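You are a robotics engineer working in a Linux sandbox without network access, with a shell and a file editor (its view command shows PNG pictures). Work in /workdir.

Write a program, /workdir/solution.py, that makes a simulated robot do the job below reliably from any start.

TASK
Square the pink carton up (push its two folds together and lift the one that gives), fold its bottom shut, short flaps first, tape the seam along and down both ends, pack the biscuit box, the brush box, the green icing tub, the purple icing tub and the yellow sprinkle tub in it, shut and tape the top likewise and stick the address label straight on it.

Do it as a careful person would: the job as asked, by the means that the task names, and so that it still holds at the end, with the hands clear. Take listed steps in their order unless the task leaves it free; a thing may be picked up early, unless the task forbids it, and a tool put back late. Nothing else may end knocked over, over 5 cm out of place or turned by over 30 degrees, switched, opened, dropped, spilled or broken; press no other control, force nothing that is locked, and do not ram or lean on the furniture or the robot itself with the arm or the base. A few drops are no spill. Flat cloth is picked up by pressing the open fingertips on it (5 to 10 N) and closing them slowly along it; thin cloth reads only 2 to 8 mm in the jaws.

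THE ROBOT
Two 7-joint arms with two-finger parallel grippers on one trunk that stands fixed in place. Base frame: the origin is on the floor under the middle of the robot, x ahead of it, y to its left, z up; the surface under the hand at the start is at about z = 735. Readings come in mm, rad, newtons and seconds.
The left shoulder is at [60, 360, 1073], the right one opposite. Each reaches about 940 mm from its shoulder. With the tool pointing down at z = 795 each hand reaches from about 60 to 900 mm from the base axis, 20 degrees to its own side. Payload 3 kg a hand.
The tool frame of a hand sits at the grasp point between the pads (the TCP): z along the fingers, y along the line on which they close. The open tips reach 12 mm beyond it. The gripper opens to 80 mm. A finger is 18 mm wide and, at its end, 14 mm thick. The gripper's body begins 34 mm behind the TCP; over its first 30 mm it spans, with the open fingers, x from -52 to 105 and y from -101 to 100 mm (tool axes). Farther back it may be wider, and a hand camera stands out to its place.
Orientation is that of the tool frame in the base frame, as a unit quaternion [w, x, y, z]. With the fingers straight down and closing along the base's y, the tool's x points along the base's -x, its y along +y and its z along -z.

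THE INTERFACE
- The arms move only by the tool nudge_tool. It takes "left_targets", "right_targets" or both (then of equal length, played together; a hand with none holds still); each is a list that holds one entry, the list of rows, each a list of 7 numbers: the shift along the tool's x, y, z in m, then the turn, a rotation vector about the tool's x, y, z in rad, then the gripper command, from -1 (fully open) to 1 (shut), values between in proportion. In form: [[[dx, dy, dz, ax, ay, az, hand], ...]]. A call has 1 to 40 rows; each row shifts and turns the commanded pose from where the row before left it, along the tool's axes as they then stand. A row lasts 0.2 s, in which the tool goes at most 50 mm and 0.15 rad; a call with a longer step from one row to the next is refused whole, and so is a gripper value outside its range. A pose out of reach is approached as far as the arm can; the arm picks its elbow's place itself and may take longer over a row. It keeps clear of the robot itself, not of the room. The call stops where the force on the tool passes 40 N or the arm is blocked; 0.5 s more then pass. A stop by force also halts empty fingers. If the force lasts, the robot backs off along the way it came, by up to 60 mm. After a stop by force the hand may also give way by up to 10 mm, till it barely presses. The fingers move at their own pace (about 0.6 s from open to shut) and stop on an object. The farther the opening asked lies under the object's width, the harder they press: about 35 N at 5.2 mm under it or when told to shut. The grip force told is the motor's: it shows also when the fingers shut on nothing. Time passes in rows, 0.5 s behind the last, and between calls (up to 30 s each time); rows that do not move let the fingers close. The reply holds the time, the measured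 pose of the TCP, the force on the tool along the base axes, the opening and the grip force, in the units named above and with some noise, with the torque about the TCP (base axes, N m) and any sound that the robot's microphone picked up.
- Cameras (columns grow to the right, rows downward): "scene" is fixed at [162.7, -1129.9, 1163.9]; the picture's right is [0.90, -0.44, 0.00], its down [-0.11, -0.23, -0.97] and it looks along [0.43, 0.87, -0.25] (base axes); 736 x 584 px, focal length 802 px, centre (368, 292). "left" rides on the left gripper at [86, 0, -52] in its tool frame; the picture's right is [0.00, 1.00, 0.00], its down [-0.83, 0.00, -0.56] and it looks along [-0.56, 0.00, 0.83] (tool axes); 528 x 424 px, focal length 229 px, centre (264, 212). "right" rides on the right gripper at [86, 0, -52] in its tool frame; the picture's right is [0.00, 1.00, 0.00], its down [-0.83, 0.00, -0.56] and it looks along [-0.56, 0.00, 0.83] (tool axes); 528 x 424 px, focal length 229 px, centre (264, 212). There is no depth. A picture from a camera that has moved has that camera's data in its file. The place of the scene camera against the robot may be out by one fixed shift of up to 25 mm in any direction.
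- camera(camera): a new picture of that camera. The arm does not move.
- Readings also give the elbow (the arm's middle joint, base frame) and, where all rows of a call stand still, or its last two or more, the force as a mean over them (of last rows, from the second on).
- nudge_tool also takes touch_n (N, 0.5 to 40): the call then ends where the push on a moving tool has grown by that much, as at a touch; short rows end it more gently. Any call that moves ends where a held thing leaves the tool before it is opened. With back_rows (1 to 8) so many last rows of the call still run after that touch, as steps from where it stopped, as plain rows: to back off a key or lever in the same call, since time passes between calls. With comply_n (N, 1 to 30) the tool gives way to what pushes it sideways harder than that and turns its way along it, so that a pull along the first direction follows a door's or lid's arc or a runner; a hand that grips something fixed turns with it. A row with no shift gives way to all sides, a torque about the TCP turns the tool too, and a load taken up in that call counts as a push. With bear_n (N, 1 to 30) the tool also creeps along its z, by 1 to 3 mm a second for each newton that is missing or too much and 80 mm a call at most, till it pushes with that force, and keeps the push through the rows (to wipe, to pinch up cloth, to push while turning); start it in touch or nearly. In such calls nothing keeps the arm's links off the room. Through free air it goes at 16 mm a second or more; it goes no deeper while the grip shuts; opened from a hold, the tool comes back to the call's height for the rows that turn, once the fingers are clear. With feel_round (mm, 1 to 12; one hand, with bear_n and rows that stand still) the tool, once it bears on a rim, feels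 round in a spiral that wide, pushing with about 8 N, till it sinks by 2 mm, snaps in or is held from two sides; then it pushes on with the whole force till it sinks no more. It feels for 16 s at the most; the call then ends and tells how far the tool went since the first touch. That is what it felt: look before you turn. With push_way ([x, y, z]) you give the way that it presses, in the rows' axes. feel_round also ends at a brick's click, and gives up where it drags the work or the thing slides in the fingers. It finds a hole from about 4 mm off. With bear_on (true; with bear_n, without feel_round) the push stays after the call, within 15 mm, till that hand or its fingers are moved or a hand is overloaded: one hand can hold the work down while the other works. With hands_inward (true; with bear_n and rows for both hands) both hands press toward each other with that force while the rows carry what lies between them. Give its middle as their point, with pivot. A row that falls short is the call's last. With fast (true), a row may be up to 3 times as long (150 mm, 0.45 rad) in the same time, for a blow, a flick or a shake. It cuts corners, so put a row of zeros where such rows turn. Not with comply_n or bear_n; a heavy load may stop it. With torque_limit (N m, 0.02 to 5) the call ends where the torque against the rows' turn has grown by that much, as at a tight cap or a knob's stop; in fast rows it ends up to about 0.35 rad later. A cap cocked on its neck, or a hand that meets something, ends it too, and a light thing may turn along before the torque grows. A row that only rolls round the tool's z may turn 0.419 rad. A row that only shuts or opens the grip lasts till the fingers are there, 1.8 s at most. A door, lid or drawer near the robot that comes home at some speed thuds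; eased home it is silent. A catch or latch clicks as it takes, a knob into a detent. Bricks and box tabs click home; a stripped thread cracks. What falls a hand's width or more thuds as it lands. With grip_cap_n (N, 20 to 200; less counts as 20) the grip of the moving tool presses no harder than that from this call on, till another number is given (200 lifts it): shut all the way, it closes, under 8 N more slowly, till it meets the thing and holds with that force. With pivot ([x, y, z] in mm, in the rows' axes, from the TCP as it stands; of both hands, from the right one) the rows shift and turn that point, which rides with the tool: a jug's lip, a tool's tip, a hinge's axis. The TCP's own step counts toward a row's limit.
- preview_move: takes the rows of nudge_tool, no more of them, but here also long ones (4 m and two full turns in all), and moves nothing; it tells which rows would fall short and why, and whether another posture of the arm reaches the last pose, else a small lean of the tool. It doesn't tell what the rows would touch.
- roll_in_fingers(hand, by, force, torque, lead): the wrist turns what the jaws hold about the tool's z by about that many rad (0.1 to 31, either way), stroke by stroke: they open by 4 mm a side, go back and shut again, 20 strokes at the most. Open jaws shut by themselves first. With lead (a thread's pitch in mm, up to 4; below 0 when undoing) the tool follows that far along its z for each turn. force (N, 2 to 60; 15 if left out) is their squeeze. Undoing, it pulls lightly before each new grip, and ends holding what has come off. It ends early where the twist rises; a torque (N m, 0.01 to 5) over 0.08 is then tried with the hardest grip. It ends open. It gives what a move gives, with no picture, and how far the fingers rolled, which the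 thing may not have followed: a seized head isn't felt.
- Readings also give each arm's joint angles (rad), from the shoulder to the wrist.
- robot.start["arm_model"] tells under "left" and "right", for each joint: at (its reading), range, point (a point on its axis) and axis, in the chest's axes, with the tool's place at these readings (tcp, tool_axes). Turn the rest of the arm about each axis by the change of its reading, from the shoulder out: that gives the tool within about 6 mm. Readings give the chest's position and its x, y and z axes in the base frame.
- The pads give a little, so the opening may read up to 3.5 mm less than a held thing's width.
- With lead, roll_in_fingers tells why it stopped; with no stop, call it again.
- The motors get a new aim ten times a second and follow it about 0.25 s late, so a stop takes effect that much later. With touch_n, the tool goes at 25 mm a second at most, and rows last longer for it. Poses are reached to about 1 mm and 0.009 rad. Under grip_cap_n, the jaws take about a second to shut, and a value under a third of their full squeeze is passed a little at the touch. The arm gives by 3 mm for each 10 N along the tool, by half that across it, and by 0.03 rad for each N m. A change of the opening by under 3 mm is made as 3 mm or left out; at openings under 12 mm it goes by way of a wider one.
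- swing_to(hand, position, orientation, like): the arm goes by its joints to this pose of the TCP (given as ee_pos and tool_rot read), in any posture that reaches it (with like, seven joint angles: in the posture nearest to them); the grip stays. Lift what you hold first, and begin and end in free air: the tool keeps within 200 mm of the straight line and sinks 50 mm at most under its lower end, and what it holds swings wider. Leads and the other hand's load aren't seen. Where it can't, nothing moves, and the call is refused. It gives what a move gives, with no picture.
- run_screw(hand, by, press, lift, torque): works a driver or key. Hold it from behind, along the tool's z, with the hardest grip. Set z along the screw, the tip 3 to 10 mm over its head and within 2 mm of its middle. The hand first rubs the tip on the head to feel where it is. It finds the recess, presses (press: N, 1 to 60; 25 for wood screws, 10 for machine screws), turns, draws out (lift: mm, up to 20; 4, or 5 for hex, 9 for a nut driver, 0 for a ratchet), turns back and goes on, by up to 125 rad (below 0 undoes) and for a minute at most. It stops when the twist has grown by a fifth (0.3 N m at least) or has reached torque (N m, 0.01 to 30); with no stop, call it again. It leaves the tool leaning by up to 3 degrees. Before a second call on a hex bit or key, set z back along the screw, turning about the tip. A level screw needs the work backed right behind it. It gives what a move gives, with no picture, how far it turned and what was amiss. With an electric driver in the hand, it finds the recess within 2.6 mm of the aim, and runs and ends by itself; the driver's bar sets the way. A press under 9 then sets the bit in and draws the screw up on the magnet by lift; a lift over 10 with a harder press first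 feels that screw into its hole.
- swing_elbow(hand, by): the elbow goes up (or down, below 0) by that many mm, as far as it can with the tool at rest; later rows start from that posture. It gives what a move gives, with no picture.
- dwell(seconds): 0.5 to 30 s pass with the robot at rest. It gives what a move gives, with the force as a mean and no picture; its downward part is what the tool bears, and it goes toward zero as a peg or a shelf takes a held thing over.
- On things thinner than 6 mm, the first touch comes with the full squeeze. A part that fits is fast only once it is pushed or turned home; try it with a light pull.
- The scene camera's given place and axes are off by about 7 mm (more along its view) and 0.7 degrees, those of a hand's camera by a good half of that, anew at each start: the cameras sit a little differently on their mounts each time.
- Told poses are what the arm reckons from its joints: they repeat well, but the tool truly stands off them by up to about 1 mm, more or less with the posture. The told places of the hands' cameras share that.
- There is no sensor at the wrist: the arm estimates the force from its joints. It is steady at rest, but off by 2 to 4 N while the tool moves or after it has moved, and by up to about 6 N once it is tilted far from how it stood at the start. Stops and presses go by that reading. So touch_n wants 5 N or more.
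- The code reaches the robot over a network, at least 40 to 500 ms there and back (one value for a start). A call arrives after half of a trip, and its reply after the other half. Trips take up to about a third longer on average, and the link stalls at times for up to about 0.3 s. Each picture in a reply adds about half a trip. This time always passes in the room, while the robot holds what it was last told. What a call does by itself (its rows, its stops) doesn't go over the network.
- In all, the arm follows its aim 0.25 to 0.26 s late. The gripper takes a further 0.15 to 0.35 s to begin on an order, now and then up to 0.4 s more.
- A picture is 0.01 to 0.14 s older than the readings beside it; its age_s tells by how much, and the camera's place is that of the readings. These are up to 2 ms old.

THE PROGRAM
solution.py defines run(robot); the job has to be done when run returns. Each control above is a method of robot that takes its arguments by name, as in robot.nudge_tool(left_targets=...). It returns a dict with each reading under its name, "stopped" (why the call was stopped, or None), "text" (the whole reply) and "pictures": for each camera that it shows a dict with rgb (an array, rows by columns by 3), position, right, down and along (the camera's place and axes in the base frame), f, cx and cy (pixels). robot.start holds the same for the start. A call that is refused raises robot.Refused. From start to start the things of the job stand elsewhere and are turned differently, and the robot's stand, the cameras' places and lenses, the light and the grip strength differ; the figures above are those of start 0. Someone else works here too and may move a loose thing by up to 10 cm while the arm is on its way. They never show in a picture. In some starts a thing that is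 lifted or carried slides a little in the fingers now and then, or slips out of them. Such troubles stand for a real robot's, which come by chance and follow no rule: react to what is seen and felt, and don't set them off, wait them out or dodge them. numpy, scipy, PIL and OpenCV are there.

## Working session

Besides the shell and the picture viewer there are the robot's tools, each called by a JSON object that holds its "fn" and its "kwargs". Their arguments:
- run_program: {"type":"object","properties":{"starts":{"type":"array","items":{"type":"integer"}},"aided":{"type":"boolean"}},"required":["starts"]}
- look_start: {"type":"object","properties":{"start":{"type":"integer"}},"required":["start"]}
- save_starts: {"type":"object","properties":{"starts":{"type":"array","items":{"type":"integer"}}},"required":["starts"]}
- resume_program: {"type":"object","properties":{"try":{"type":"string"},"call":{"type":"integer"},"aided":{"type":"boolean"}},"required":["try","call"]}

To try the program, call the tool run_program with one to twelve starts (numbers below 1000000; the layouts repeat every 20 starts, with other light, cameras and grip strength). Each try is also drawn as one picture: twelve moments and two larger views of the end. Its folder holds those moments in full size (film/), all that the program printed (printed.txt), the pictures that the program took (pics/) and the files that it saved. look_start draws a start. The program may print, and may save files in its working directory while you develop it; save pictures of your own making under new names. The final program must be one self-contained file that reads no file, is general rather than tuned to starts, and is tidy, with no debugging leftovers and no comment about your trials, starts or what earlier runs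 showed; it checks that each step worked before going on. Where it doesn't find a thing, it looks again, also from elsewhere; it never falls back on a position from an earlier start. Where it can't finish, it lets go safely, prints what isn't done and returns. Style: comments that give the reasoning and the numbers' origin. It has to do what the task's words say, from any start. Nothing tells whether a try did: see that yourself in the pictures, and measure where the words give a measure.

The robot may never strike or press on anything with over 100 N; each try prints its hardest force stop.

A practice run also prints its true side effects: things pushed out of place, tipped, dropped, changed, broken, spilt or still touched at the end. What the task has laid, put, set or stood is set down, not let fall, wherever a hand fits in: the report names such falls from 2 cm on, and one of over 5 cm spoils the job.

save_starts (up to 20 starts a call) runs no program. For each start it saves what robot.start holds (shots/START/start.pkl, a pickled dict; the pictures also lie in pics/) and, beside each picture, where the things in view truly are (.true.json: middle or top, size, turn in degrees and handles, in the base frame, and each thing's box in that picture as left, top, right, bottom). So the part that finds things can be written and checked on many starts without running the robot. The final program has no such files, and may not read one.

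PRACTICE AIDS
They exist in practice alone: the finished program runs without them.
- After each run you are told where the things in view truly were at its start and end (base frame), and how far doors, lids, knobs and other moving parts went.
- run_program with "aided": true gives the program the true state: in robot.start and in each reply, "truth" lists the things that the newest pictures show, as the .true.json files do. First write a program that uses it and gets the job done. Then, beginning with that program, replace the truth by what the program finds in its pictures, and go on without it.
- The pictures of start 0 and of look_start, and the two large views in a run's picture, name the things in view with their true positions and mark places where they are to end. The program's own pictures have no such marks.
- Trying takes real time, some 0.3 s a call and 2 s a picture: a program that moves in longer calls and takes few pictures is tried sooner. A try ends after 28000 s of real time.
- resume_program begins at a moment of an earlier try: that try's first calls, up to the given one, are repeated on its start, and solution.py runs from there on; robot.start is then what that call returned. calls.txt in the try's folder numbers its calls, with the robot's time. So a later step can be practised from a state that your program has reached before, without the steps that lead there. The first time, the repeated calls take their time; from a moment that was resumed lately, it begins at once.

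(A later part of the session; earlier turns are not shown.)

View /workdir/runs/066_start4/film.png

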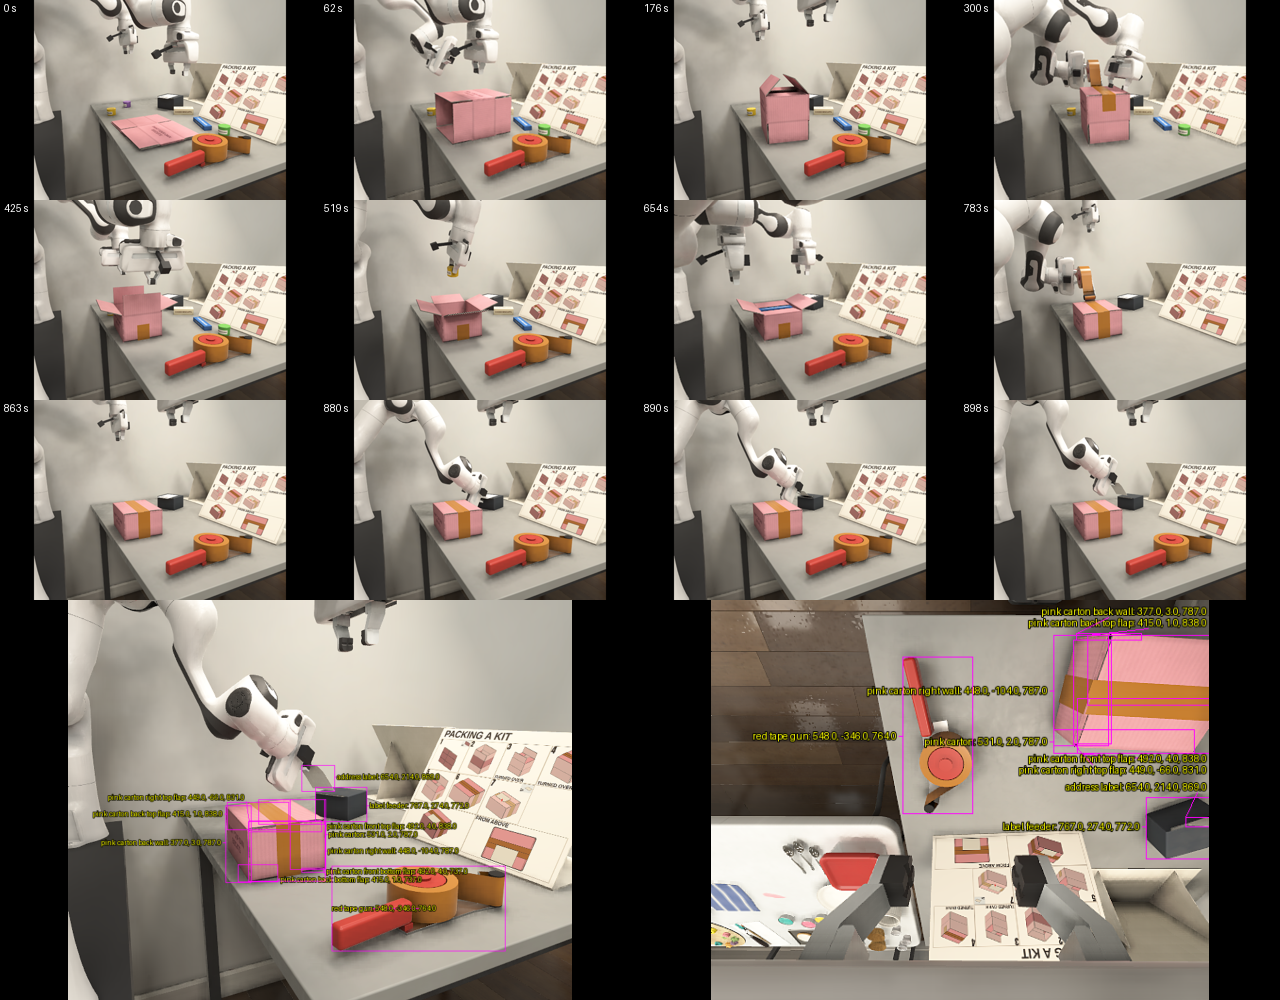

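```bash
cd /workdir; grep -v '^ready\|roll option' runs/066_start4/log.txt | awk '/===== turn/,0' | cut -c1-230 | head -230
```

```text
===== turn 183 361.4
work place [450.   5. 839.] 7.081497562387227
box [467.  -48.2 911.5] 81.0 tilt 90 z 861.0 bbf=90.4 bw=92.5 fbf=90.2 lbf=91.3 lw=87.5 rbf=92.0 rtf=-0.0 rw=87.5
box [467.  -48.2 911.5] 81.0 tilt 90 z 861.0 bbf=90.4 bw=92.5 fbf=90.2 ftf=-0.0 lbf=91.3 ltf=-0.0 lw=87.5 rbf=92.0 rtf=-0.0 rw=87.5
near #193 t=375.1 L[488.6  84.9 842.3] F[-1.7 -0.9  0.2] w80.1 g0 | R[ 445.5 -182.1  842.3] F[ 3.2 -0.5 -0.6] w80.1 g0
press #194 t=377.2 L[485.6  72.  855.6] F[-4.3 14.1 -1.5] w80.1 g0 | R[ 450.7 -169.4  856.1] F[  5.1 -12.1   0.2] w80.1 g0
roll #196 t=386.7 L[452.3 126.8 825. ] F[ 2.2 12.6 -1. ] w80.1 g0 | R[ 449.1 -117.   824. ] F[ -0.2 -10.7   1.6] w80.1 g0
set #197 t=389.0 L[449.8 140.2 813. ] F[-1.3  0.1  1.2] w80.1 g0 | R[ 449.7 -130.6  812.9] F[ 3.1  0.6 -0.4] w80.1 g0
away #198 t=391.8 L[ 450.5  177.7 1026.9] F[-0.1  0.6 -0.3] w80.1 g0 | R[ 450.3 -168.8 1025.6] F[ 2.1 -0.8 -0.2] w80.1 g0
box [448.5   5.2 839. ] 89.0 tilt 90 z 787.0 btf=1.1 bw=92.4 ftf=-0.0 lbf=90.0 ltf=-0.0 lw=87.6 rbf=90.0 rtf=-0.0 rw=87.6
===== splay long 201 391.8
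box [448.5  -8.8 839. ] 86.0 tilt 90 z 787.0 bbf=90.3 btf=1.1 bw=92.4 ftf=-0.0 lbf=90.0 ltf=0.5 lw=87.6 rbf=90.0 rtf=-0.0 rw=87.6
===== splay short 210 416.5
box [448.5  -9.8 839. ] 86.0 tilt 90 z 787.0 bbf=90.2 btf=-70.7 bw=92.4 fbf=90.2 ftf=-70.3 lbf=89.9 ltf=0.5 lw=87.6 rtf=-0.0 rw=87.6
box [447.6 -10.5 839. ] 85.0 tilt 90 z 787.0 bbf=90.1 btf=-70.5 bw=92.4 fbf=90.2 ftf=-70.2 lbf=89.9 ltf=-71.5 lw=87.6 rbf=89.9 rtf=-71.0 rw=87.6
===== pack 223 439.8
green icing tub (np.float64(0.7824612951890487), 'right', np.int64(330), np.int64(1), 15, np.float64(0.5792479976967017), np.float64(0.7589300762532858))
grip #232 t=454.7 L[ 580.3  420.2 1199.8] F[-1.3  1.  -1.4] w0.0 g18 | R[ 746.3 -212.8  768.4] F[ 0.9 -0.5  2. ] w47.0 g24
box [447.6 -10.5 839. ] 85.0 tilt 90 z 787.0 btf=-70.5 bw=92.4 fbf=90.2 ftf=-70.2 ltf=-71.5 lw=87.6 rbf=89.9 rtf=-71.0 rw=87.6
  in hand [-4.8 -0.8 14.6] tilt 14 w 47.0
in False #240 t=465.2 L[ 580.3  420.3 1199.8] F[-0.8 -0.4 -2.6] w0.0 g18 | R[482.2 -30.6 796.1] F[0.2 1.5 0.5] w47.0 g24
  in hand [-5.3 -0.3 14.6] tilt 14 w 47.0
  lies at [-22.4  36.5 759. ] 8 -45.0
purple icing tub (np.float64(0.637301905277653), 'left', np.int64(225), np.int64(-1), 15, np.float64(0.14964725900601705), np.float64(0.8198105916968768))
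grip #254 t=485.1 L[537.4 417.2 768.9] F[-1.2 -1.  -1.9] w46.8 g24 | R[ 580.5 -419.9 1199.9] F[ 2.  -0.2 -0.7] w56.0 g0
box [447.6 -10.5 839. ] 85.0 tilt 90 z 787.0 bbf=90.1 btf=-70.5 bw=92.4 ftf=-70.2 ltf=-71.5 lw=87.6 rtf=-71.0 rw=87.6
  in hand [-5.4 -0.1 15. ] tilt 14 w 46.8
in False #262 t=496.9 L[409.4 -26.7 796.4] F[-0.3  0.2 -0.6] w46.8 g24 | R[ 580.2 -420.2 1200.1] F[1.2 0.7 0.8] w56.0 g0
  in hand [-4.5 -0.6 15.4] tilt 14 w 46.8
  lies at [-33.  -37.9 760. ] 0 -134.0
yellow sprinkle tub (np.float64(0.790226080870136), 'left', np.int64(210), -1, 15, np.float64(0.3081800783483857), np.float64(0.8199919158437675))
grip #276 t=514.3 L[408.7 282.5 769.1] F[-1.3 -1.7 -1.1] w47.0 g24 | R[ 580.3 -419.9 1199.8] F[ 1.5 -0.7  0.1] w56.0 g0
box [447.6 -10.5 839. ] 85.0 tilt 90 z 787.0 btf=-70.5 bw=92.4 fbf=90.2 ftf=-70.2 lbf=89.9 ltf=-71.5 lw=87.6 rtf=-71.0 rw=87.6
  in hand [-3.6 -0.1 15.6] tilt 13 w 47.0
in False #284 t=524.8 L[449.8   7.4 797.1] F[ 0.1  0.8 -0.9] w47.0 g24 | R[ 580.1 -420.2 1200.1] F[ 2.1 -0.6  1.2] w56.0 g0
  in hand [-3.9 -1.4 15.8] tilt 13 w 47.0
  lies at [ 22.6   0.4 759. ] 7 -95.0
biscuit box (np.float64(0.221983783022211), 'left', np.float64(-30.0), -1, np.float64(0.051618168622653116), np.float64(0.4168988700727949), np.float64(0.8708939502346857))
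grip #298 t=546.5 L[766.  119.1 767.4] F[0.  1.2 0.6] w51.2 g24 | R[ 580.1 -420.2 1200.1] F[ 0.3 -0.5  1.1] w56.0 g0
box [447.6 -10.5 839. ] 85.0 tilt 90 z 787.0 bbf=90.1 btf=-70.5 bw=92.4 fbf=90.2 ftf=-70.2 ltf=-71.5 lw=87.6 rtf=-71.0 rw=87.6
  in hand [-5.1 -0.7 15. ] tilt 1 w 51.2
in False #306 t=561.1 L[447.6 -10.4 810.9] F[-1.  -0.5  1.4] w51.2 g24 | R[ 580.2 -419.9 1200.2] F[ 0.4 -1.7  0.2] w56.0 g0
  in hand [-5.3 -0.5 15.1] tilt 0 w 51.2
  lies at [ -0.4   1.5 795. ] 0 175.0
brush box (np.float64(0.7843214383224789), 'right', np.float64(-105.0), 1, 15, np.float64(0.3954490642571803), np.float64(0.718024453423578))
grip #320 t=580.0 L[ 580.2  419.  1199.3] F[-0.9  0.5  0.5] w60.2 g0 | R[735.4 -84.7 750.1] F[ 1.9 -0.6  0.7] w33.3 g24
box [447.6 -10.5 839. ] 85.0 tilt 90 z 787.0 bbf=90.1 btf=-70.5 bw=92.4 fbf=90.1 ftf=-70.2 ltf=-71.5 lw=87.6 rtf=-71.0 rw=87.6
  in hand [ 0.4 -0.2  5.3] tilt 0 w 33.0
in False #328 t=591.0 L[ 580.2  419.  1199.3] F[0.1 0.2 0.3] w60.2 g0 | R[447.7 -10.3 827.5] F[ 1.  -0.4 -0.3] w33.0 g24
  in hand [ 0.3 -0.3  4.5] tilt 0 w 33.0
  lies at [  0.5   0.4 822. ] 0 -5.0
work place [450.   5. 839.] 7.081497562387227
box [447.6 -10.5 839. ] 85.0 tilt 90 z 787.0 bbf=90.1 btf=-70.5 bw=92.4 fbf=90.1 ftf=-70.2 lbf=89.8 ltf=-71.5 lw=87.6
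box [453.5   2.5 839. ] 88.0 tilt 90 z 787.0 bbf=90.1 btf=-70.5 bw=92.4 fbf=90.1 ftf=-70.2 lbf=89.8 ltf=-71.4 lw=87.6 rtf=-70.9
===== top short 345 609.1
box [453.5   2.5 839. ] 88.0 tilt 90 z 787.0 bbf=90.1 btf=-70.5 bw=92.4 fbf=90.1 ftf=-70.2 lbf=89.8 ltf=-71.4 lw=87.6 rbf=89.8 rtf=-70.9 rw=87.6
===== top long 356 645.2
box [453.5   2.9 839. ] 87.0 tilt 90 z 787.0 bbf=90.0 btf=-70.5 bw=92.4 fbf=90.0 ftf=-70.3 lbf=89.7 ltf=93.6 lw=87.6 rbf=89.7 rtf=94.3 rw=87.6
===== top seal 366 678.8
box [453.5   2.9 839. ] 87.0 tilt 90 z 787.0 btf=34.3 ftf=32.4 ltf=93.5 lw=87.6 rtf=94.2 rw=87.6
down #377 t=696.6 L[ 479.9  299.7 1140.2] F[ 1.  -1.5 -1.2] w80.1 g0 | R[ 509.1 -373.6  764. ] F[ 0.8 -1.6  0.5] w50.1 g0
gripped #378 t=698.7 L[ 479.9  299.7 1140.2] F[ 1.1 -1.5 -1. ] w80.1 g0 | R[ 509.1 -373.4  764.1] F[ 0.9 -1.4  0.4] w22.1 g24
   gun in hand [38.9 17.9  0.1] [-55.3  -0.3   0.8] 9.0 1
 #387 t=717.6 L[459.7  78.5 856.8] F[ 1.5 -1.  11.2] w79.0 g0 | R[ 442.7 -197.1 1152.9] F[ 2.4 -0.8 -3.3] w21.8 g24
 #389 t=722.7 L[459.8  91.4 854.1] F[-0.4 -0.5 13.7] w56.0 g0 | R[ 442.6 -197.1 1152.9] F[ 2.9 -0.6 -3.1] w21.8 g24
box [453.5   2.9 839. ] 87.0 tilt 90 z 787.0 bbf=90.0 btf=90.4 bw=92.4 fbf=90.0 ftf=90.3 ltf=93.5 lw=87.6 rbf=89.7 rtf=94.2 rw=87.6
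  cmd [-150.  -50.    4.    0.] is [-150.3  -49.8    0.7] tq 0.30 F [ 0.8 -2.7 -2.4] w 21.8 L [-0.2  0.5 14.2] {'snap': 1}
  cmd [-126.  -50.    4.    0.] is [-126.   -50.2    0.7] tq 0.30 F [-0.4 -1.6 -4.3] w 21.8 L [-1.  -0.2 13.8] {'snap': 1}
  cmd [-121.  -50.    4.    1.] is [-123.4  -50.4    0.6] tq -0.40 F [ 1.2 -2.9 -3.7] w 22.1 L [-1.1 -0.8 13.1] {'snap': 1}
   >> heard: rip
  cmd [-121.  -50.    4.    2.] is [-121.   -50.4    0.6] tq -0.46 F [-0.8 -5.5 -3.2] w 22.1 L [-1.  -0.8 13.6] {'snap': 1, 'rip': 1}
  cmd [-121.  -50.    4.    3.] is [-118.1  -50.     1.1] tq -0.57 F [-0.5 -3.8 -2.2] w 22.4 L [-0.8 -1.  13.5] {'snap': 1, 'rip': 1}
  cmd [-121.  -50.    4.    4.] is [-115.5  -49.4    0.9] tq -0.55 F [ 0.7 -6.9 -4.2] w 22.7 L [-1.1 -0.9 13.5] {'snap': 1, 'rip': 1}
  cmd [-121.  -50.    4.    6.] is [-109.1  -48.6    0.3] tq -0.69 F [ 0.4 -5.1 -2.6] w 23.2 L [-0.9 -0.8 13.7] {'snap': 1, 'rip': 1}
  cmd [-121.  -40.    4.    7.] is [-105.6  -38.9    0.8] tq -0.82 F [ 0.7 -4.7 -5. ] w 23.8 L [-0.9 -0.8 13.6] {'snap': 1, 'rip': 1}
   >> heard: rip
  cmd [-121.  -30.    4.    8.] is [-103.1  -27.9    0.1] tq -0.80 F [ 1.9 -3.9 -4.6] w 24.1 L [-0.9 -0.7 13.9] {'snap': 1, 'rip': 2}
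  cmd [-121.   -20.     4.     8.5] is [-101.8  -17.8    0.8] tq -0.67 F [-0.9 -6.2 -3.8] w 24.1 L [-0.9 -0.4 13.9] {'snap': 1, 'rip': 2}
   >> heard: rip
  cmd [-121.  -10.    4.    9.] is [-99.1  -6.5   0.9] tq -0.69 F [ 1.  -5.4 -4.9] w 24.4 L [-0.6 -0.4 14. ] {'snap': 1, 'rip': 3}
  cmd [-100.   20.   10.    0.] is [-99.8  20.    1.6] tq 0.36 F [-0.3 -0.3 -2.9] w 22.1 L [-0.6 -1.  13.1] {'snap': 1, 'rip': 3}
   gun in hand [41.9 17.4  0.2] [-51.7  -0.3   1.4] -88.0 91
  cmd [-100.    18.5   10.     0. ] is [-99.9  18.4   1.7] tq 0.36 F [ 0.3 -1.  -4.3] w 21.8 L [-0.6 -1.3 13.1] {}
  cmd [-100.   17.   10.    0.] is [-100.4   16.9    1.4] tq 0.39 F [ 0.4 -1.8 -4.1] w 21.8 L [-0.5 -1.1 13.2] {}
  cmd [-100.    15.5   10.     0. ] is [-100.3   15.5    1.3] tq 0.36 F [ 1.  -0.8 -4.3] w 21.8 L [-0.6 -1.  13.1] {}
  cmd [-100.   14.   10.    0.] is [-100.    13.9    1.5] tq 0.41 F [-0.3 -2.  -2.1] w 21.8 L [-0.6 -1.  13. ] {}
   >> heard: rip
  cmd [-100.    12.5   10.     0. ] is [-100.2   12.7    1.8] tq 0.41 F [-0.2 -2.  -1.9] w 21.8 L [-0.7 -1.1 13. ] {'rip': 1}
   >> heard: rip
  cmd [-70.   11.5  10.    0. ] is [-71.4  12.6   1.2] tq -0.00 F [ 1.2 -1.7  4.4] w 21.8 L [-0.6 -1.  12.9] {'rip': 2}
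   >> heard: rip
  cmd [-40.   11.5  10.    0. ] is [-41.5  12.8   1.1] tq 0.21 F [ 3.  -4.8  4.4] w 21.8 L [-1.  -0.6 12.8] {'rip': 3}
   >> heard: rip, rip
  cmd [10.  11.5 10.   0. ] is [ 8.2 12.6 -0.6] tq 0.21 F [ 1.4 -3.4  4.6] w 22.1 L [-0.3 -0.8 13.8] {'rip': 5}
   >> heard: rip
  cmd [50.  11.5 10.   0. ] is [48.5 12.8 -0.5] tq 0.21 F [ 2.7 -2.4  3.9] w 21.8 L [-0.4 -1.3 -0.5] {'rip': 6}
   >> heard: rip, rip
  cmd [100.   11.5  10.    0. ] is [99.8 12.3 -1.8] tq 0.24 F [ 1.2 -1.3  2. ] w 21.8 L [-0.5 -1.5  0. ] {'rip': 8}
  cmd [98. 24. 76.  0.] is [97.5 22.4 -1.2] tq 0.48 F [ 0.6 -1.8 -2.4] w 21.8 L [ 0.8 -0.5 -0.1] {'rip': 8}
box [453.5   3.9 839. ] 87.0 tilt 90 z 787.0 bbf=90.0 btf=90.4 bw=92.4 fbf=90.0 ftf=90.4 ltf=93.4 lw=87.6 rtf=94.2 rw=87.6
 #427 t=793.9 L[512.3 -10.5 853.8] F[-5.2  0.5 17.9] w80.1 g1 | R[464.7 268.  938.3] F[ 0.2 -2.3 -3.7] w21.8 g24
box [453.5   2.9 839. ] 87.0 tilt 90 z 787.0 bbf=90.0 btf=90.4 bw=92.4 fbf=90.0 ftf=90.4 ltf=93.4 lw=87.6 rtf=94.2 rw=87.6
  cmd [130.  -7.  76.   0.] is [129.2  -7.9  -1.5] tq 0.49 F [ 0.5 -0.3 -4.8] w 21.8 L [-4.6  0.2 17.4] {'rip': 8}
  cmd [128.5  -7.   76.    0. ] is [127.9  -8.3  -1.2] tq 0.50 F [-0.1 -1.  -3.5] w 21.8 L [-4.4  0.2 17.4] {}
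  cmd [127.  -7.  76.   0.] is [126.6  -8.1  -1.5] tq 0.52 F [ 1.8 -0.4 -3.6] w 21.8 L [-4.   0.2 17.6] {}
  cmd [125.5  -7.   76.    0. ] is [124.8  -8.   -1.3] tq 0.50 F [ 0.4  0.5 -3.3] w 21.8 L [-4.   0.3 17.9] {}
  cmd [124.  -7.  76.   0.] is [123.3  -8.3  -1.2] tq 0.55 F [ 0.7 -1.4 -3.5] w 21.8 L [-4.   0.1 17.7] {}
  cmd [122.5  -7.   76.    0. ] is [122.4  -9.   -1.4] tq 0.76 F [ 0.8  1.3 -3.9] w 21.8 L [-3.8  0.  17.3] {}
   >> heard: rip
  cmd [121.  -7.  76.   0.] is [122.4  -9.4  -1.6] tq 0.82 F [ 0.8  3.7 -5. ] w 22.1 L [-3.6 -0.5 17.3] {'rip': 1}
   >> heard: rip
  cmd [120.5 -18.   76.    0. ] is [121.9 -18.8  -1.6] tq 0.95 F [ 1.   5.4 -1.9] w 22.1 L [-3.5 -0.3 17.4] {'rip': 2}
  cmd [120. -28.  76.   0.] is [121.8 -29.4  -2.7] tq 0.92 F [ 0.9  6.4 -2.6] w 22.1 L [-2.7 -1.  17.5] {'rip': 2}
   >> heard: rip
  cmd [119.5 -38.   76.    0. ] is [121.1 -38.5  -2.7] tq 0.97 F [ 1.9  6.  -2.1] w 22.1 L [-2.7 -1.4 17.5] {'rip': 3}
   >> heard: snap, rip
  cmd [119. -48.  76.   0.] is [120.5 -49.2  -2.9] tq 0.83 F [-0.5  4.6 -3.1] w 22.1 L [-2.4 -1.5 17.5] {'rip': 4, 'snap': 1}
  cmd [118. -48.  70.   0.] is [119.1 -50.1  -2.4] tq 0.82 F [ 1.2  1.9 -4.5] w 22.4 L [-2.4 -1.5 17.4] {}
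  cmd [118. -48.  60.   0.] is [117.6 -48.   -2.9] tq 0.66 F [ 0.4  1.4 -3. ] w 22.4 L [-2.5 -1.6 17.4] {}
  cmd [118. -48.  50.   0.] is [116.6 -47.9  -2. ] tq 0.49 F [ 1.7 -0.1 -5.3] w 22.4 L [-2.4 -1.6 17.4] {}
  cmd [118. -48.  45.   0.] is [116.1 -47.4  -2.1] tq 0.59 F [ 0.7  0.6 -2.9] w 22.4 L [-2.9 -0.7 17.7] {}
   >> heard: snap
  cmd [118. -48.  42.   0.] is [116.  -47.3  -2.1] tq 0.52 F [ 0.4 -0.8 -4.9] w 22.4 L [-2.9 -1.  16.8] {'snap': 1}
  cmd [160. -48.  45.   0.] is [158.8 -48.7  -2.8] tq 0.47 F [ 1.7 -1.  -4.6] w 22.4 L [-2.8 -0.8 16.8] {'snap': 1}
  cmd [-190.  130.    0.    0.] is [-191.5  131.3   -2.2] tq 0.22 F [ 1.2  0.7 -4.6] w 22.1 L [ 1.3 -0.2 -0.7] {'snap': 1}
   gun in hand [42.1 17.8 -0.3] [-51.9   0.6   1. ] 9.0 1
down #455 t=853.0 L[ 580.1  419.9 1200.2] F[-1.2 -1.  -0.8] w80.1 g0 | R[ 509.3 -369.8  767.8] F[ 1.3 -0.8 -2.7] w22.1 g25
box [454.5   2.9 839. ] 87.0 tilt 90 z 787.0 btf=90.2 ftf=90.4 ltf=93.4 lw=87.6 rtf=94.1 rw=87.6
===== label 466 869.2
label 1 0.7622282006268264
 #474 t=879.5 L[700.6 239.2 817.7] F[-1.8  2.6  0.2] w40.0 g0 | R[ 480.  -299.9 1140.1] F[ 0.4 -1.2 -0.1] w50.1 g0
{'name': 'address label', 'centre': [744.0, 262.0, 810.0], 'size': [76.0, 114.0, 0.0], 'yaw': -62.0, 'tilt': 0, 'foot_top_z': [809.0, 811.0]}
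 #477 t=882.2 L[701.4 239.9 825.2] F[-2.5  4.6 16. ] w3.1 g24 | R[ 479.6 -300.  1140.3] F[ 0.7 -1.8  1. ] w50.1 g0
{'name': 'address label', 'centre': [746.0, 263.0, 818.0], 'size': [76.0, 114.0, 0.0], 'yaw': -62.0, 'tilt': 0, 'foot_top_z': [810.0, 826.0]}
 #480 t=884.6 L[693.5 235.  830.8] F[-0.5  5.9  9. ] w0.3 g24 | R[ 479.8 -299.9 1140.1] F[ 0.8 -1.2  0.5] w50.1 g0
{'name': 'address label', 'centre': [733.0, 255.0, 831.0], 'size': [76.0, 114.0, 0.0], 'yaw': -62.0, 'tilt': 35, 'foot_top_z': [810.0, 852.0]}
 #483 t=887.0 L[682.8 229.  837. ] F[-0.4  3.6  0.4] w0.3 g23 | R[ 480.  -300.  1140.1] F[ 0.9 -1.3  1.1] w50.1 g0
{'name': 'address label', 'centre': [727.0, 252.0, 824.0], 'size': [76.0, 114.0, 0.0], 'yaw': -62.0, 'tilt': 8, 'foot_top_z': [810.0, 838.0]}
 #486 t=890.1 L[665.9 219.5 857.4] F[-0.1  3.2  0.8] w0.3 g24 | R[ 480.  -299.9 1140.1] F[ 0.4 -1.4 -0.4] w50.1 g0
{'name': 'address label', 'centre': [708.0, 242.0, 834.0], 'size': [76.0, 114.0, 0.0], 'yaw': -62.0, 'tilt': 25, 'foot_top_z': [810.0, 858.0]}
 #489 t=893.2 L[647.6 210.2 877.1] F[-0.2  2.3  1.4] w0.3 g24 | R[ 480.  -299.9 1140.1] F[ 0.4 -1.7 -0.3] w50.1 g0
{'name': 'address label', 'centre': [686.0, 230.0, 844.0], 'size': [76.0, 114.0, 0.0], 'yaw': -62.0, 'tilt': 38, 'foot_top_z': [810.0, 878.0]}
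 #492 t=897.0 L[621.  196.7 907.8] F[0.2 3.9 0.6] w0.3 g24 | R[ 480.  -299.9 1140.1] F[ 0.4 -1.7 -0.3] w50.1 g0
{'name': 'address label', 'centre': [655.0, 214.0, 869.0], 'size': [76.0, 114.0, 0.0], 'yaw': -62.0, 'tilt': 47, 'foot_top_z': [829.0, 908.0]}
```

```bash
cd /workdir; ls runs/066_start4/pics | tail -32 | grep png | tr '\n' ' '; cat dev/mont.py; python3 dev/mont.py v/m.png 3 0.8 runs/066_start4/pics/{473,476,479,482,488,494}_left.png 2>&1 | tail -1
for s in 8 17; do echo == $s; cut -c1-250 runs/066_start$s/log.txt | tail -32; done
```

```text
505_scene.png 506_left.png 508_scene.png 509_left.png 511_scene.png 512_left.png 514_scene.png 515_left.png 517_scene.png 518_left.png 520_scene.png 521_left.png 523_scene.png 524_left.png 526_scene.png 527_left.png import sys,cv2,numpy as np,glob,os
# usage: mont.py out cols scale files...
out,cols,sc=sys.argv[1],int(sys.argv[2]),float(sys.argv[3])
ims=[]
for f in sys.argv[4:]:
    crop=None
    if '@' in f:
        f,c=f.split('@'); crop=[int(x) for x in c.split(',')]
    im=cv2.imread(f)
    if crop: im=im[crop[1]:crop[3],crop[0]:crop[2]]
    im=cv2.resize(im,None,fx=sc,fy=sc,interpolation=cv2.INTER_CUBIC if sc>1 else cv2.INTER_AREA)
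    cv2.putText(im,os.path.basename(f)[:-4],(3,14),0,0.5,(0,0,255),1); ims.append(im)
H=max(i.shape[0] for i in ims);W=max(i.shape[1] for i in ims)
rows=(len(ims)+cols-1)//cols
c=np.zeros((rows*H,cols*W,3),np.uint8)
for k,i in enumerate(ims): c[k//cols*H:k//cols*H+i.shape[0],k%cols*W:k%cols*W+i.shape[1]]=i
cv2.imwrite(out,c)

== 8
===== survey 0 0.0
     tube [436.  141.4 735. ] -64.0 theta 2.0 z 737.0 tilt 0 back [547.0, -89.0, 746.0]
ready left 0.71 [0.06, -0.42, 0.07, 2.32, 0.03, 1.24, 0.12]
ready right 0.71 [0.11, -0.42, 0.03, 2.33, 0.01, 1.24, 0.13]
     tube [436.  141.4 735. ] -64.0 theta 2.0 z 737.0 tilt 0 back None
ready left 0.63 [0.35, -0.18, 0.06, 2.36, 0.01, 0.96, -0.82]
ready right 0.63 [0.23, -0.23, 0.1, 2.41, 0.03, 0.96, -0.91]
     tube [436.  141.4 735. ] -64.0 theta 2.0 z 737.0 tilt 0 back [547.0, -89.0, 746.0]
ready left 0.95 [0.25, 0.15, 0.09, 2.04, -0.02, 0.95, 0.96]
ready right 0.95 [0.28, 0.12, -0.01, 2.09, 0.0, 0.94, 0.88]
     tube [437.4 140.4 735. ] -64.5 theta 2.0 z 0 tilt None back [547.0, -89.0, 746.0]
{'biscuit box': [813.0, 81.0, 113.0], 'brush box': [711.0, 24.0, -96.0], 'green icing tub': [657.0, -261.0, -125.0], 'purple icing tub': [635.0, 215.0, 71.0], 'yellow sprinkle tub': [439.0, 226.0, 100.0], 'feeder': [740.0, 231.0, -98.0], 'gun': [482.
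===== stand 13 19.3
     tube [437.4 140.4 735. ] -64.5 theta 2.0 z 0 tilt None back [547.0, -89.0, 746.0]
ready left 0.35 [0.35, -0.12, 0.16, 2.68, 0.1, 0.54, -0.71]
ready right 0.35 [0.16, 0.22, 0.2, 2.17, 0.04, 0.75, -0.12]
     tube [436.  141.4 735. ] -64.0 theta 2.0 z 737.0 tilt 0 back [547.0, -89.0, 746.0]
   >> stopped in row 25 (left hand): the force on the tool passed its limit at 40 N (the readings are from after the stop); the commanded pose is now the measured one
 #25 t=42.4 L[447.6 113.5 747.6] F[-2.2  1.8  2.7] w49.9 g0 | R[ 574.7 -144.5  861.7] F[ 1.8 -1.1  1.7] w80.0 g0
== 17
ready right 0.71 [0.08, -0.42, 0.06, 2.33, 0.02, 1.24, 0.12]
ready left 0.61 [0.11, 0.44, 0.21, 1.89, -0.05, 0.81, -1.39]
ready right 0.61 [0.28, 0.26, 0.03, 2.13, 0.08, 0.73, 0.39]
     tube [633.8 146.2 735. ] -97.0 theta 2.0 z 737.0 tilt 0 back [602.0, -106.0, 746.0]
raise #36 t=55.1 L[633.9 115.9 755.9] F[ 2.3 13.3 11. ] w50.0 g0 | R[ 603.7 -110.2  901.9] F[ 0.4 -5.4  4.9] w80.0 g0
leave #37 t=57.6 L[636.6 173.3 949.4] F[-1.1 -0.2  0. ] w50.0 g0 | R[ 603.6 -109.4  903.1] F[0.5 1.2 6.2] w80.0 g0
bend #38 t=62.4 L[636.5 173.2 949.3] F[-1.  -0.3 -0.1] w50.0 g0 | R[617.2   1.5 861.7] F[ 0.4 -1.2  4. ] w80.0 g0
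ease #40 t=71.4 L[636.6 173.1 949.2] F[-1.  -0.3 -0.2] w50.0 g0 | R[ 604.3 -100.2  902. ] F[ 1.3  1.3 -0.9] w80.0 g0
away #41 t=73.1 L[636.6 173.1 949.2] F[-1.   0.3  0.1] w50.0 g0 | R[ 602.5 -109.7  993.4] F[-0.9  1.4  0.5] w80.0 g0
     tube [622.8  68.2 735. ] -97.0 theta 89.2 z 737.0 tilt 0 back [610.0, -38.0, 890.0]
work place [580.  -25.  911.5] 1.3424572297891446
     tube [622.8  68.2 735. ] -97.0 theta 89.2 z 737.0 tilt 0 back [610.0, -38.0, 890.0]
  roll option 0.6059987408316723 4.25467191747299
  roll option 0.5623287260125818 9.916449235385535
  roll option 0.14951123371241581 6.129272524374677
  roll option 0.610009082324829 -3.878602998116804
  roll option 0.6663389732923588 10.015300044298378
ready left 0.67 [0.18, 0.24, -0.09, 2.02, 1.23, 1.33, -2.22]
ready right 0.67 [0.16, 0.01, -0.16, 2.32, 1.32, 1.19, -2.26]
     tube [622.8  68.2 735. ] -97.0 theta 89.2 z 737.0 tilt 0 back [610.0, -38.0, 890.0]
near #54 t=88.6 L[607.4  98.3 851.8] F[-0.4 -1.1  1.6] w20.0 g0 | R[ 574.1 -168.4  851.8] F[-1.6  1.7 -0.9] w19.6 g0
press #55 t=90.7 L[607.   86.1 866.2] F[ 1.6  9.9 -0.3] w20.0 g0 | R[ 576.1 -155.4  865.7] F[-3.3 -8.9 -1.3] w19.6 g0
roll #56 t=96.8 L[618.9  96.3 892.9] F[-1.  11.5  3.4] w20.0 g0 | R[ 618.4 -145.4  894. ] F[-1.2 -9.4  1.4] w19.6 g0
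set #57 t=99.2 L[618.1 108.3 881.4] F[-1.5 -2.2  1. ] w20.0 g0 | R[ 617.5 -158.8  882.6] F[-1.9  3.3 -0.6] w19.6 g0
away #58 t=101.4 L[ 616.8  144.9 1091.9] F[-0.9 -0.2  0.4] w20.0 g0 | R[ 616.7 -194.9 1092.5] F[-3.1  4.3  0.5] w19.6 g0
box [580.5 -25.7 911.5] 90.0 tilt 90 z 861.0 bbf=0.0 btf=0.0 bw=90.5 fbf=0.1 lbf=0.0 ltf=0.0 lw=89.5 rbf=-0.0 rtf=-0.0 rw=89.5
===== splay 61 101.4
ready left 0.33 [-0.25, 0.98, 1.21, 1.14, -0.75, 1.68, -2.37]
ready right 0.33 [0.14, -0.3, 0.4, 2.49, 0.01, 0.74, 0.53]
box [580.  -65.9 911.5] 76.0 tilt 90 z 861.0 bbf=-1.4 bw=100.0 fbf=-1.4 ftf=-0.0 lbf=13.4 ltf=0.0 lw=80.0 rbf=-0.0 rtf=-0.0 rw=80.0
   >> left hand out of reach, approached as far as the arm can: row 8 (row 8: the arm is stretched; short by 4.0 mm and 0.0 rad)
 #69 t=117.7 L[690.  -53.5 973.8] F[-4.2  1.   3.4] w80.0 g0 | R[468.1 -76.1 974.1] F[4.7 1.  3.6] w80.0 g0
```

```bash
cd /workdir; tail -8 runs/066_start8/calls.txt | cut -c1-400; ls runs/066_start8/film; python3 dev/mont.py v/m.png 3 0.8 runs/066_start4/pics/{506,509,512,515,521,527}_left.png; for s in 0 4 13 14 17; do grep -h '^raise\|^bend' runs/066_start$s/log.txt | cut -c1-200; done
```

```text
21 31.8 s camera
22 32.4 s camera
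23 34.5 s nudge_tool
24 36.6 s nudge_tool
25 42.4 s nudge_tool
26 42.9 s camera
27 43.6 s camera
28 44.3 s camera
00_0s.png
01_4s.png
02_11s.png
03_19s.png
04_21s.png
05_28s.png
06_28s.png
07_31s.png
08_37s.png
09_42s.png
10_43s.png
11_45s.png
raise #26 t=40.1 L[612.8  15.4 756.4] F[ 4.3 13.2 10.9] w50.1 g0 | R[ 539.8 -200.6  902.1] F[ -3.  -11.    4.7] w80.0 g0
bend #28 t=47.5 L[626.8  69.5 950.1] F[0.7 1.  0.5] w50.1 g0 | R[573.4 -94.  861.7] F[ 0.  -3.2  6.1] w80.0 g0
raise #26 t=37.2 L[505.9 123.3 755.1] F[-3.2 17.3 14.3] w50.1 g0 | R[ 511.3 -105.2  901.9] F[  1.1 -12.2   7.3] w80.1 g0
bend #28 t=44.4 L[500.2 179.9 949.5] F[ 0.   0.  -0.4] w50.1 g0 | R[506.7   7.1 861.6] F[ 0.9 -2.8  7.2] w80.1 g0
raise #26 t=42.0 L[547.4  49.2 752.2] F[1.7 9.4 7.3] w50.0 g0 | R[ 484.3 -164.5  902.9] F[-0.8 -4.4  6.8] w80.0 g0
bend #28 t=49.4 L[562.5 108.4 949.5] F[-0.3 -0.3  0.5] w50.0 g0 | R[514.6 -58.9 861.6] F[-0.4 -2.2  5.6] w80.0 g0
raise #26 t=35.3 L[415.2  86.3 751.7] F[ 1.3 10.7  4.3] w49.9 g0 | R[ 416.2 -136.   902.6] F[ 0.3 -5.6  7. ] w79.9 g1
bend #28 t=42.3 L[414.6 147.5 950.1] F[-0.5  1.2  0.6] w49.9 g0 | R[416.1 -26.  861.4] F[-0.7 -1.7  5. ] w79.9 g0
raise #36 t=55.1 L[633.9 115.9 755.9] F[ 2.3 13.3 11. ] w50.0 g0 | R[ 603.7 -110.2  901.9] F[ 0.4 -5.4  4.9] w80.0 g0
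bend #38 t=62.4 L[636.5 173.2 949.3] F[-1.  -0.3 -0.1] w50.0 g0 | R[617.2   1.5 861.7] F[ 0.4 -1.2  4. ] w80.0 g0
```

View /workdir/v/m.png

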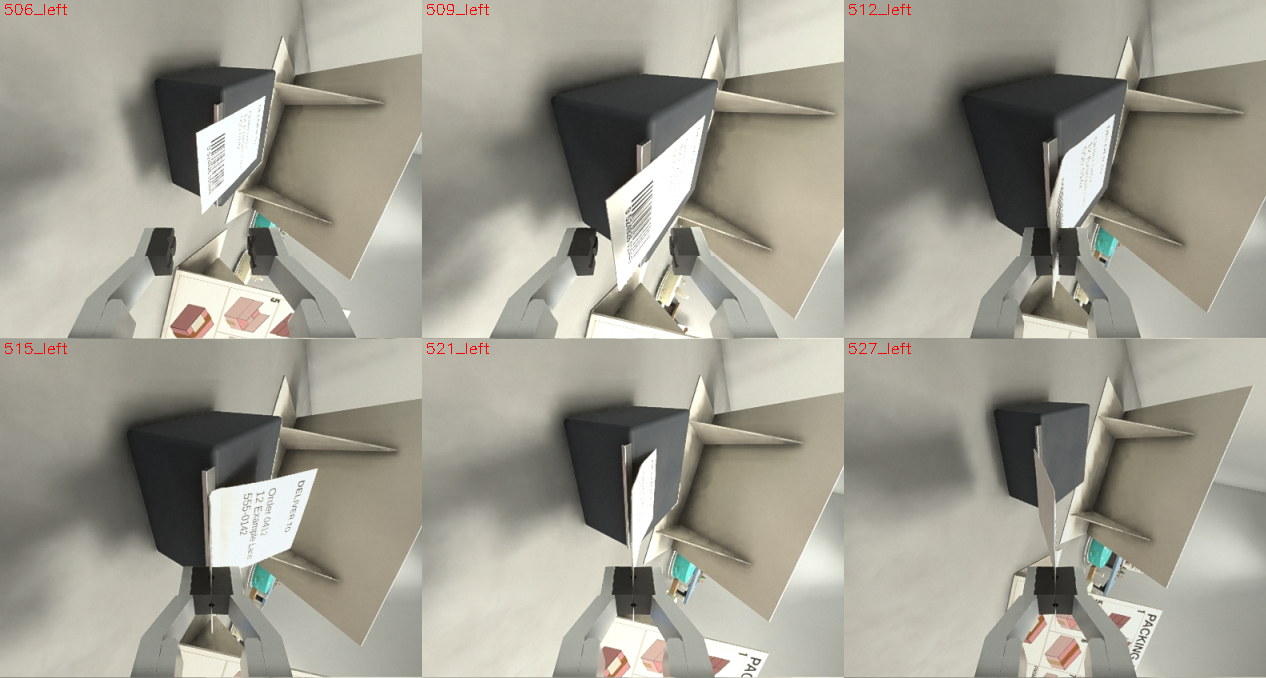

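View /workdir/runs/066_start8/film.png

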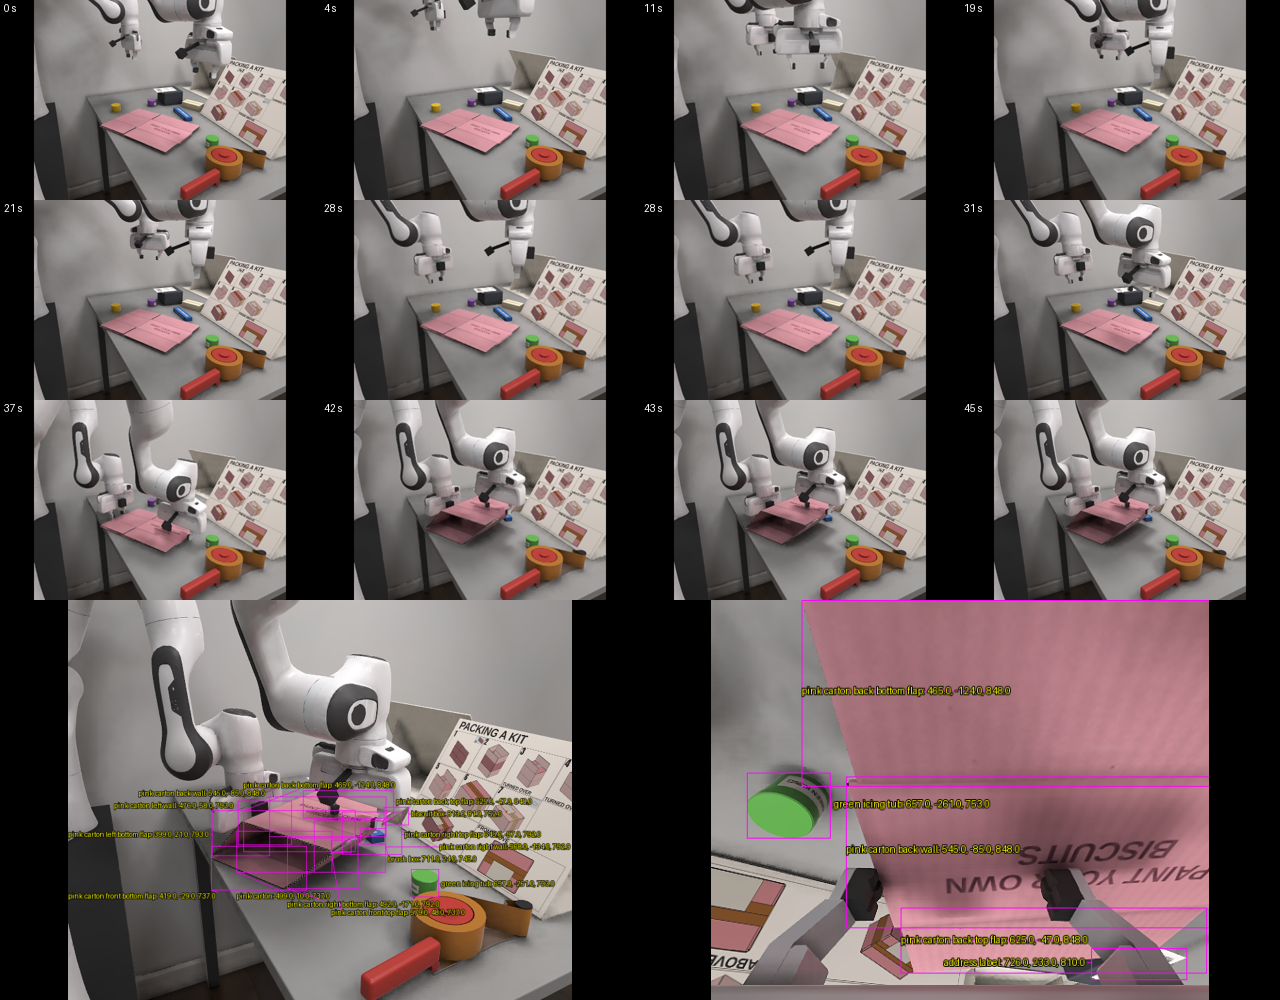

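```bash
cd /workdir; for s in 0; do echo == $s; grep -v '^ready\|roll option' runs/066_start$s/log.txt | awk '/===== pack/,0' | cut -c1-220 | grep -v 'in hand\|^grip' | tail -32; done; echo == 13;  tail -12 runs/066_start13/log.txt | cut -c1-250; echo == 14; grep -v '^ready\|roll option' runs/066_start14/log.txt | awk '/===== pack/,/===== top seal/' | grep 'lies\|make way\|^in\|np.float\|work' | cut -c1-200; ls runs/066_start0/pics | grep png | tail -9 | tr '\n' ' '
```

```text
== 0
green icing tub (np.float64(0.7821742692455309), 'right', np.int64(300), np.int64(1), 15, np.float64(0.5536559194007714), np.float64(0.8455249823618307))
box [520.8 -63.9 839. ] 77.0 tilt 90 z 787.0 btf=-71.4 bw=92.4 fbf=90.2 ftf=-70.2 ltf=-71.4 lw=87.6 rbf=89.9 rtf=-71.7 rw=87.6
in False #239 t=483.5 L[ 579.8  419.9 1200.1] F[ 1.2  0.  -0.5] w0.0 g25 | R[551.  -89.3 797.1] F[-1.2  1.   1.1] w46.5 g35
  lies at [-26.2  33.9 760. ] 9 -49.0
purple icing tub (np.float64(0.7946839398543475), 'left', np.int64(180), np.int64(-1), 15, np.float64(0.7499899346275243), np.float64(0.7156763755902285))
box [520.8 -63.9 839. ] 77.0 tilt 90 z 787.0 bbf=90.1 btf=-71.4 bw=92.4 ftf=-70.2 ltf=-71.4 lw=87.6 rbf=89.9 rtf=-71.6 rw=87.6
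in False #261 t=515.7 L[483.3 -73.4 796.7] F[ 0.3 -1.2  0.7] w46.4 g34 | R[ 579.8 -420.  1200. ] F[-0.5 -1.5  1.6] w56.6 g0
  lies at [-25.9 -35.9 759. ] 8 -70.0
yellow sprinkle tub (np.float64(0.7950520771735903), 'left', np.int64(180), 1, 15, np.float64(0.6414368423333083), np.float64(0.7504180812302479))
box [520.8 -63.9 839. ] 77.0 tilt 90 z 787.0 btf=-71.4 bw=92.4 fbf=90.2 ftf=-70.2 lbf=89.9 ltf=-71.4 lw=87.6 rtf=-71.6 rw=87.6
in False #283 t=548.0 L[525.  -45.7 797. ] F[ 1.8 -1.6 -1.1] w46.3 g35 | R[ 579.8 -420.  1199.8] F[ 0.6 -1.6  2.3] w56.6 g0
  lies at [ 33.4  -1.4 760. ] 0 -68.0
make way [np.float64(2.553250483202566), 15] [520.8 -63.9 839. ] [15, 15]
biscuit box (np.float64(0.1324560892653029), 'left', np.float64(-62.0), 1, np.float64(1.8847604546335734), np.float64(0.09497964320000998), np.float64(0.7823789635789755))
box [520.8 -63.9 839. ] 77.0 tilt 90 z 787.0 bbf=90.1 btf=-71.4 bw=92.4 fbf=90.2 ftf=-70.2 ltf=-71.4 lw=87.6 rtf=-71.6 rw=87.6
in False #305 t=578.7 L[521.6 -64.4 810.4] F[2.9 0.2 0.7] w51.0 g35 | R[ 579.9 -420.  1199.8] F[ 1.4 -2.6  1.4] w56.6 g0
  lies at [ -0.1   0.2 795. ] 1 -13.0
brush box (np.float64(0.7000284792377086), 'right', np.float64(-71.0), 1, 15, np.float64(0.2294029951115567), np.float64(0.8073490142691444))
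box [520.8 -63.9 839. ] 77.0 tilt 90 z 787.0 bbf=90.1 btf=-71.4 bw=92.4 fbf=90.2 ftf=-70.2 ltf=-71.4 lw=87.6 rtf=-71.6 rw=87.6
in False #327 t=612.5 L[ 580.   420.1 1200.1] F[ 1.4 -1.8  1.2] w60.1 g0 | R[521.  -63.6 827.9] F[0.1 0.1 1.8] w33.0 g35
  lies at [  0.1   1.2 822. ] 1 -13.0
work place [510. -15. 839.] 12.0
box [520.8 -63.9 839. ] 77.0 tilt 90 z 787.0 bbf=90.1 btf=-71.4 bw=92.4 ftf=-70.2 lbf=89.8 ltf=-71.4 lw=87.6 rtf=-71.6 rw=87.6
box [502.5 -47.5 839. ] 88.0 tilt 90 z 787.0 bbf=90.1 btf=-71.3 bw=92.4 ftf=-70.1 ltf=-71.3 lw=87.6 rbf=89.8 rtf=-71.6 rw=87.6
box [502.5 -47.5 839. ] 88.0 tilt 90 z 787.0 bbf=90.1 btf=-71.3 bw=92.4 fbf=90.1 ftf=-70.1 lbf=89.8 ltf=-71.3 lw=87.6
box [502.5 -17.5 839. ] 88.0 tilt 90 z 787.0 bbf=90.1 btf=-71.3 bw=92.4 fbf=90.1 ftf=-70.1 lbf=89.8 ltf=-71.3 lw=87.6
===== top short 356 649.8
box [502.5 -17.5 839. ] 88.0 tilt 90 z 787.0 bbf=90.1 btf=-71.3 bw=92.4 fbf=90.1 ftf=-70.1 lbf=89.8 ltf=-71.3 lw=87.6 rbf=89.8 rtf=-71.6 rw=87.6
===== top long 367 688.9
box [501.5  -7.8 839. ] 86.0 tilt 90 z 787.0 bbf=90.0 btf=-71.3 bw=92.4 fbf=90.0 ftf=-70.2 lbf=89.7 ltf=82.2 lw=87.6 rbf=89.7 rtf=102.4 rw=87.6
   >> stopped in row 33 (right hand): the force on the tool passed its limit at 43 N (the readings are from after the stop); the commanded pose is now the measured one
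 #375 t=708.4 L[570.9  28.6 891.4] F[ 2.3 -1.6  2.7] w80.0 g0 | R[434.4 -39.4 896.5] F[0.5 0.  2.9] w80.0 g0
== 13
in False #260 t=528.5 L[425.9 -30.7 796.6] F[-1.3  0.   1.7] w38.0 g30 | R[ 580.  -420.3 1200.1] F[-0.3  1.1  0.5] w55.8 g0
  in hand [ 7.3 -1.9 13.7] tilt 74 w 38.0
  lies at [-28.9 -47.3 764. ] 77 -175.0
make way [np.float64(-41.757017457487564), 15, np.float64(5.1303247272006445)] [ 438.6 -114.3  839. ] [15, 15, 15]
ready right 0.71 [0.04, -0.42, 0.09, 2.33, 0.04, 1.24, 0.11]
ready left 0.61 [0.35, 0.07, 0.47, 2.34, -0.05, 0.74, -2.3]
box [463.6 -14.3 839. ] 85.0 tilt 90 z 787.0 bbf=90.1 btf=-71.7 bw=92.3 ftf=-70.8 ltf=-72.1 lw=87.7 rbf=89.9 rtf=-71.0 rw=87.7
box [449.6  -8.  839. ] 90.0 tilt 90 z 787.0 bbf=90.1 btf=-71.7 bw=92.3 ftf=-70.8 ltf=-72.1 lw=87.7 rbf=89.9 rtf=-70.9 rw=87.7
ready left -0.36 [0.62, 0.3, 0.25, 2.02, -0.1, 0.84, -0.65]
box [449.6  -8.  839. ] 90.0 tilt 90 z 787.0 bbf=90.1 btf=-71.7 bw=92.3 fbf=90.2 ftf=-70.8 ltf=-72.1 rbf=89.9 rtf=-70.9 rw=87.7
   >> left hand out of reach, approached as far as the arm can: row 2 (row 2: the arm would meet the other arm; short by 20.0 mm and 0.0 rad)
 #284 t=562.9 L[ 449.8 -202.8  888.1] F[-1.  -0.3  0. ] w80.0 g0 | R[ 479.8 -300.  1139.9] F[-0.2  1.1  0.7] w55.8 g0
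== 14
green icing tub (np.float64(0.7749691531615642), 'right', np.int64(270), np.int64(1), 15, np.float64(0.7562917102014346), np.float64(0.7336712995098242))
in False #239 t=450.4 L[ 580.   420.2 1200.1] F[ 1.2 -0.1 -1.6] w0.0 g30 | R[452.  -33.7 796. ] F[ 0.8  0.1 -1. ] w46.8 g39
  lies at [-25.9  36.2 760. ] 10 2.0
purple icing tub (np.float64(0.7811099221899427), 'right', np.int64(345), np.int64(-1), 15, np.float64(0.3530148539689529), np.float64(0.8387250896289995))
in False #261 t=479.4 L[ 580.   420.3 1200.1] F[ 0.1 -0.2 -2.8] w0.0 g30 | R[383.6 -11.6 796.3] F[ 0.7 -0.1  1.1] w46.8 g39
  lies at [-25.  -36.3 759. ] 8 89.0
make way [np.float64(-23.431114069030627), np.float64(11.529891634788896), np.float64(-51.91517025383388)] [ 348.  -105.7  839. ] [np.float64(14.760606483062475), 15, np.float64(-8.987355079907616)]
yellow sprinkle tub (np.float64(0.78470766680796), 'right', np.int64(240), -1, 15, np.float64(0.5150663733727058), np.float64(0.46515982545404766))
in False #307 t=538.9 L[ 580.4  418.9 1200. ] F[-0.5  1.5 -1.7] w79.9 g0 | R[392.  -86.8 796.8] F[ 0.3 -1.6  1.1] w46.6 g39
  lies at [ 23.1  -0.7 759. ] 8 107.0
biscuit box (np.float64(0.7850193035152595), 'left', np.float64(150.0), -1, 15, np.float64(0.47121115118809787), np.float64(0.821807238518733))
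in False #329 t=567.5 L[ 391.7 -104.6  810.3] F[ 0.2 -0.3 -2.8] w50.9 g39 | R[ 580.1 -418.9 1199.7] F[0.5 0.5 1.1] w56.6 g0
  lies at [  0.1  -0.5 795. ] 1 177.0
make way [np.float64(-53.0269598151374)] [ 341.5 -105.1  839. ] [np.float64(-2.506167995454746)]
brush box (np.float64(0.13039109291855988), 'left', np.float64(90.0), 1, np.float64(-4.565787742585599), np.float64(0.38337447391891905), np.float64(0.6126757971404612))
in False #363 t=609.2 L[337.2 -98.5 828.4] F[ 1.   0.5 -2.1] w32.6 g39 | R[ 579.9 -420.1 1200.3] F[ 0.1  0.3 -1.4] w56.6 g0
  lies at [ -0.2  -0.5 822. ] 1 179.0
work place [440. -55. 839.] -13.663396002508573
392_scene.png 393_left.png 394_right.png 404_scene.png 405_left.png 406_right.png 409_scene.png 410_left.png 411_right.png 
```

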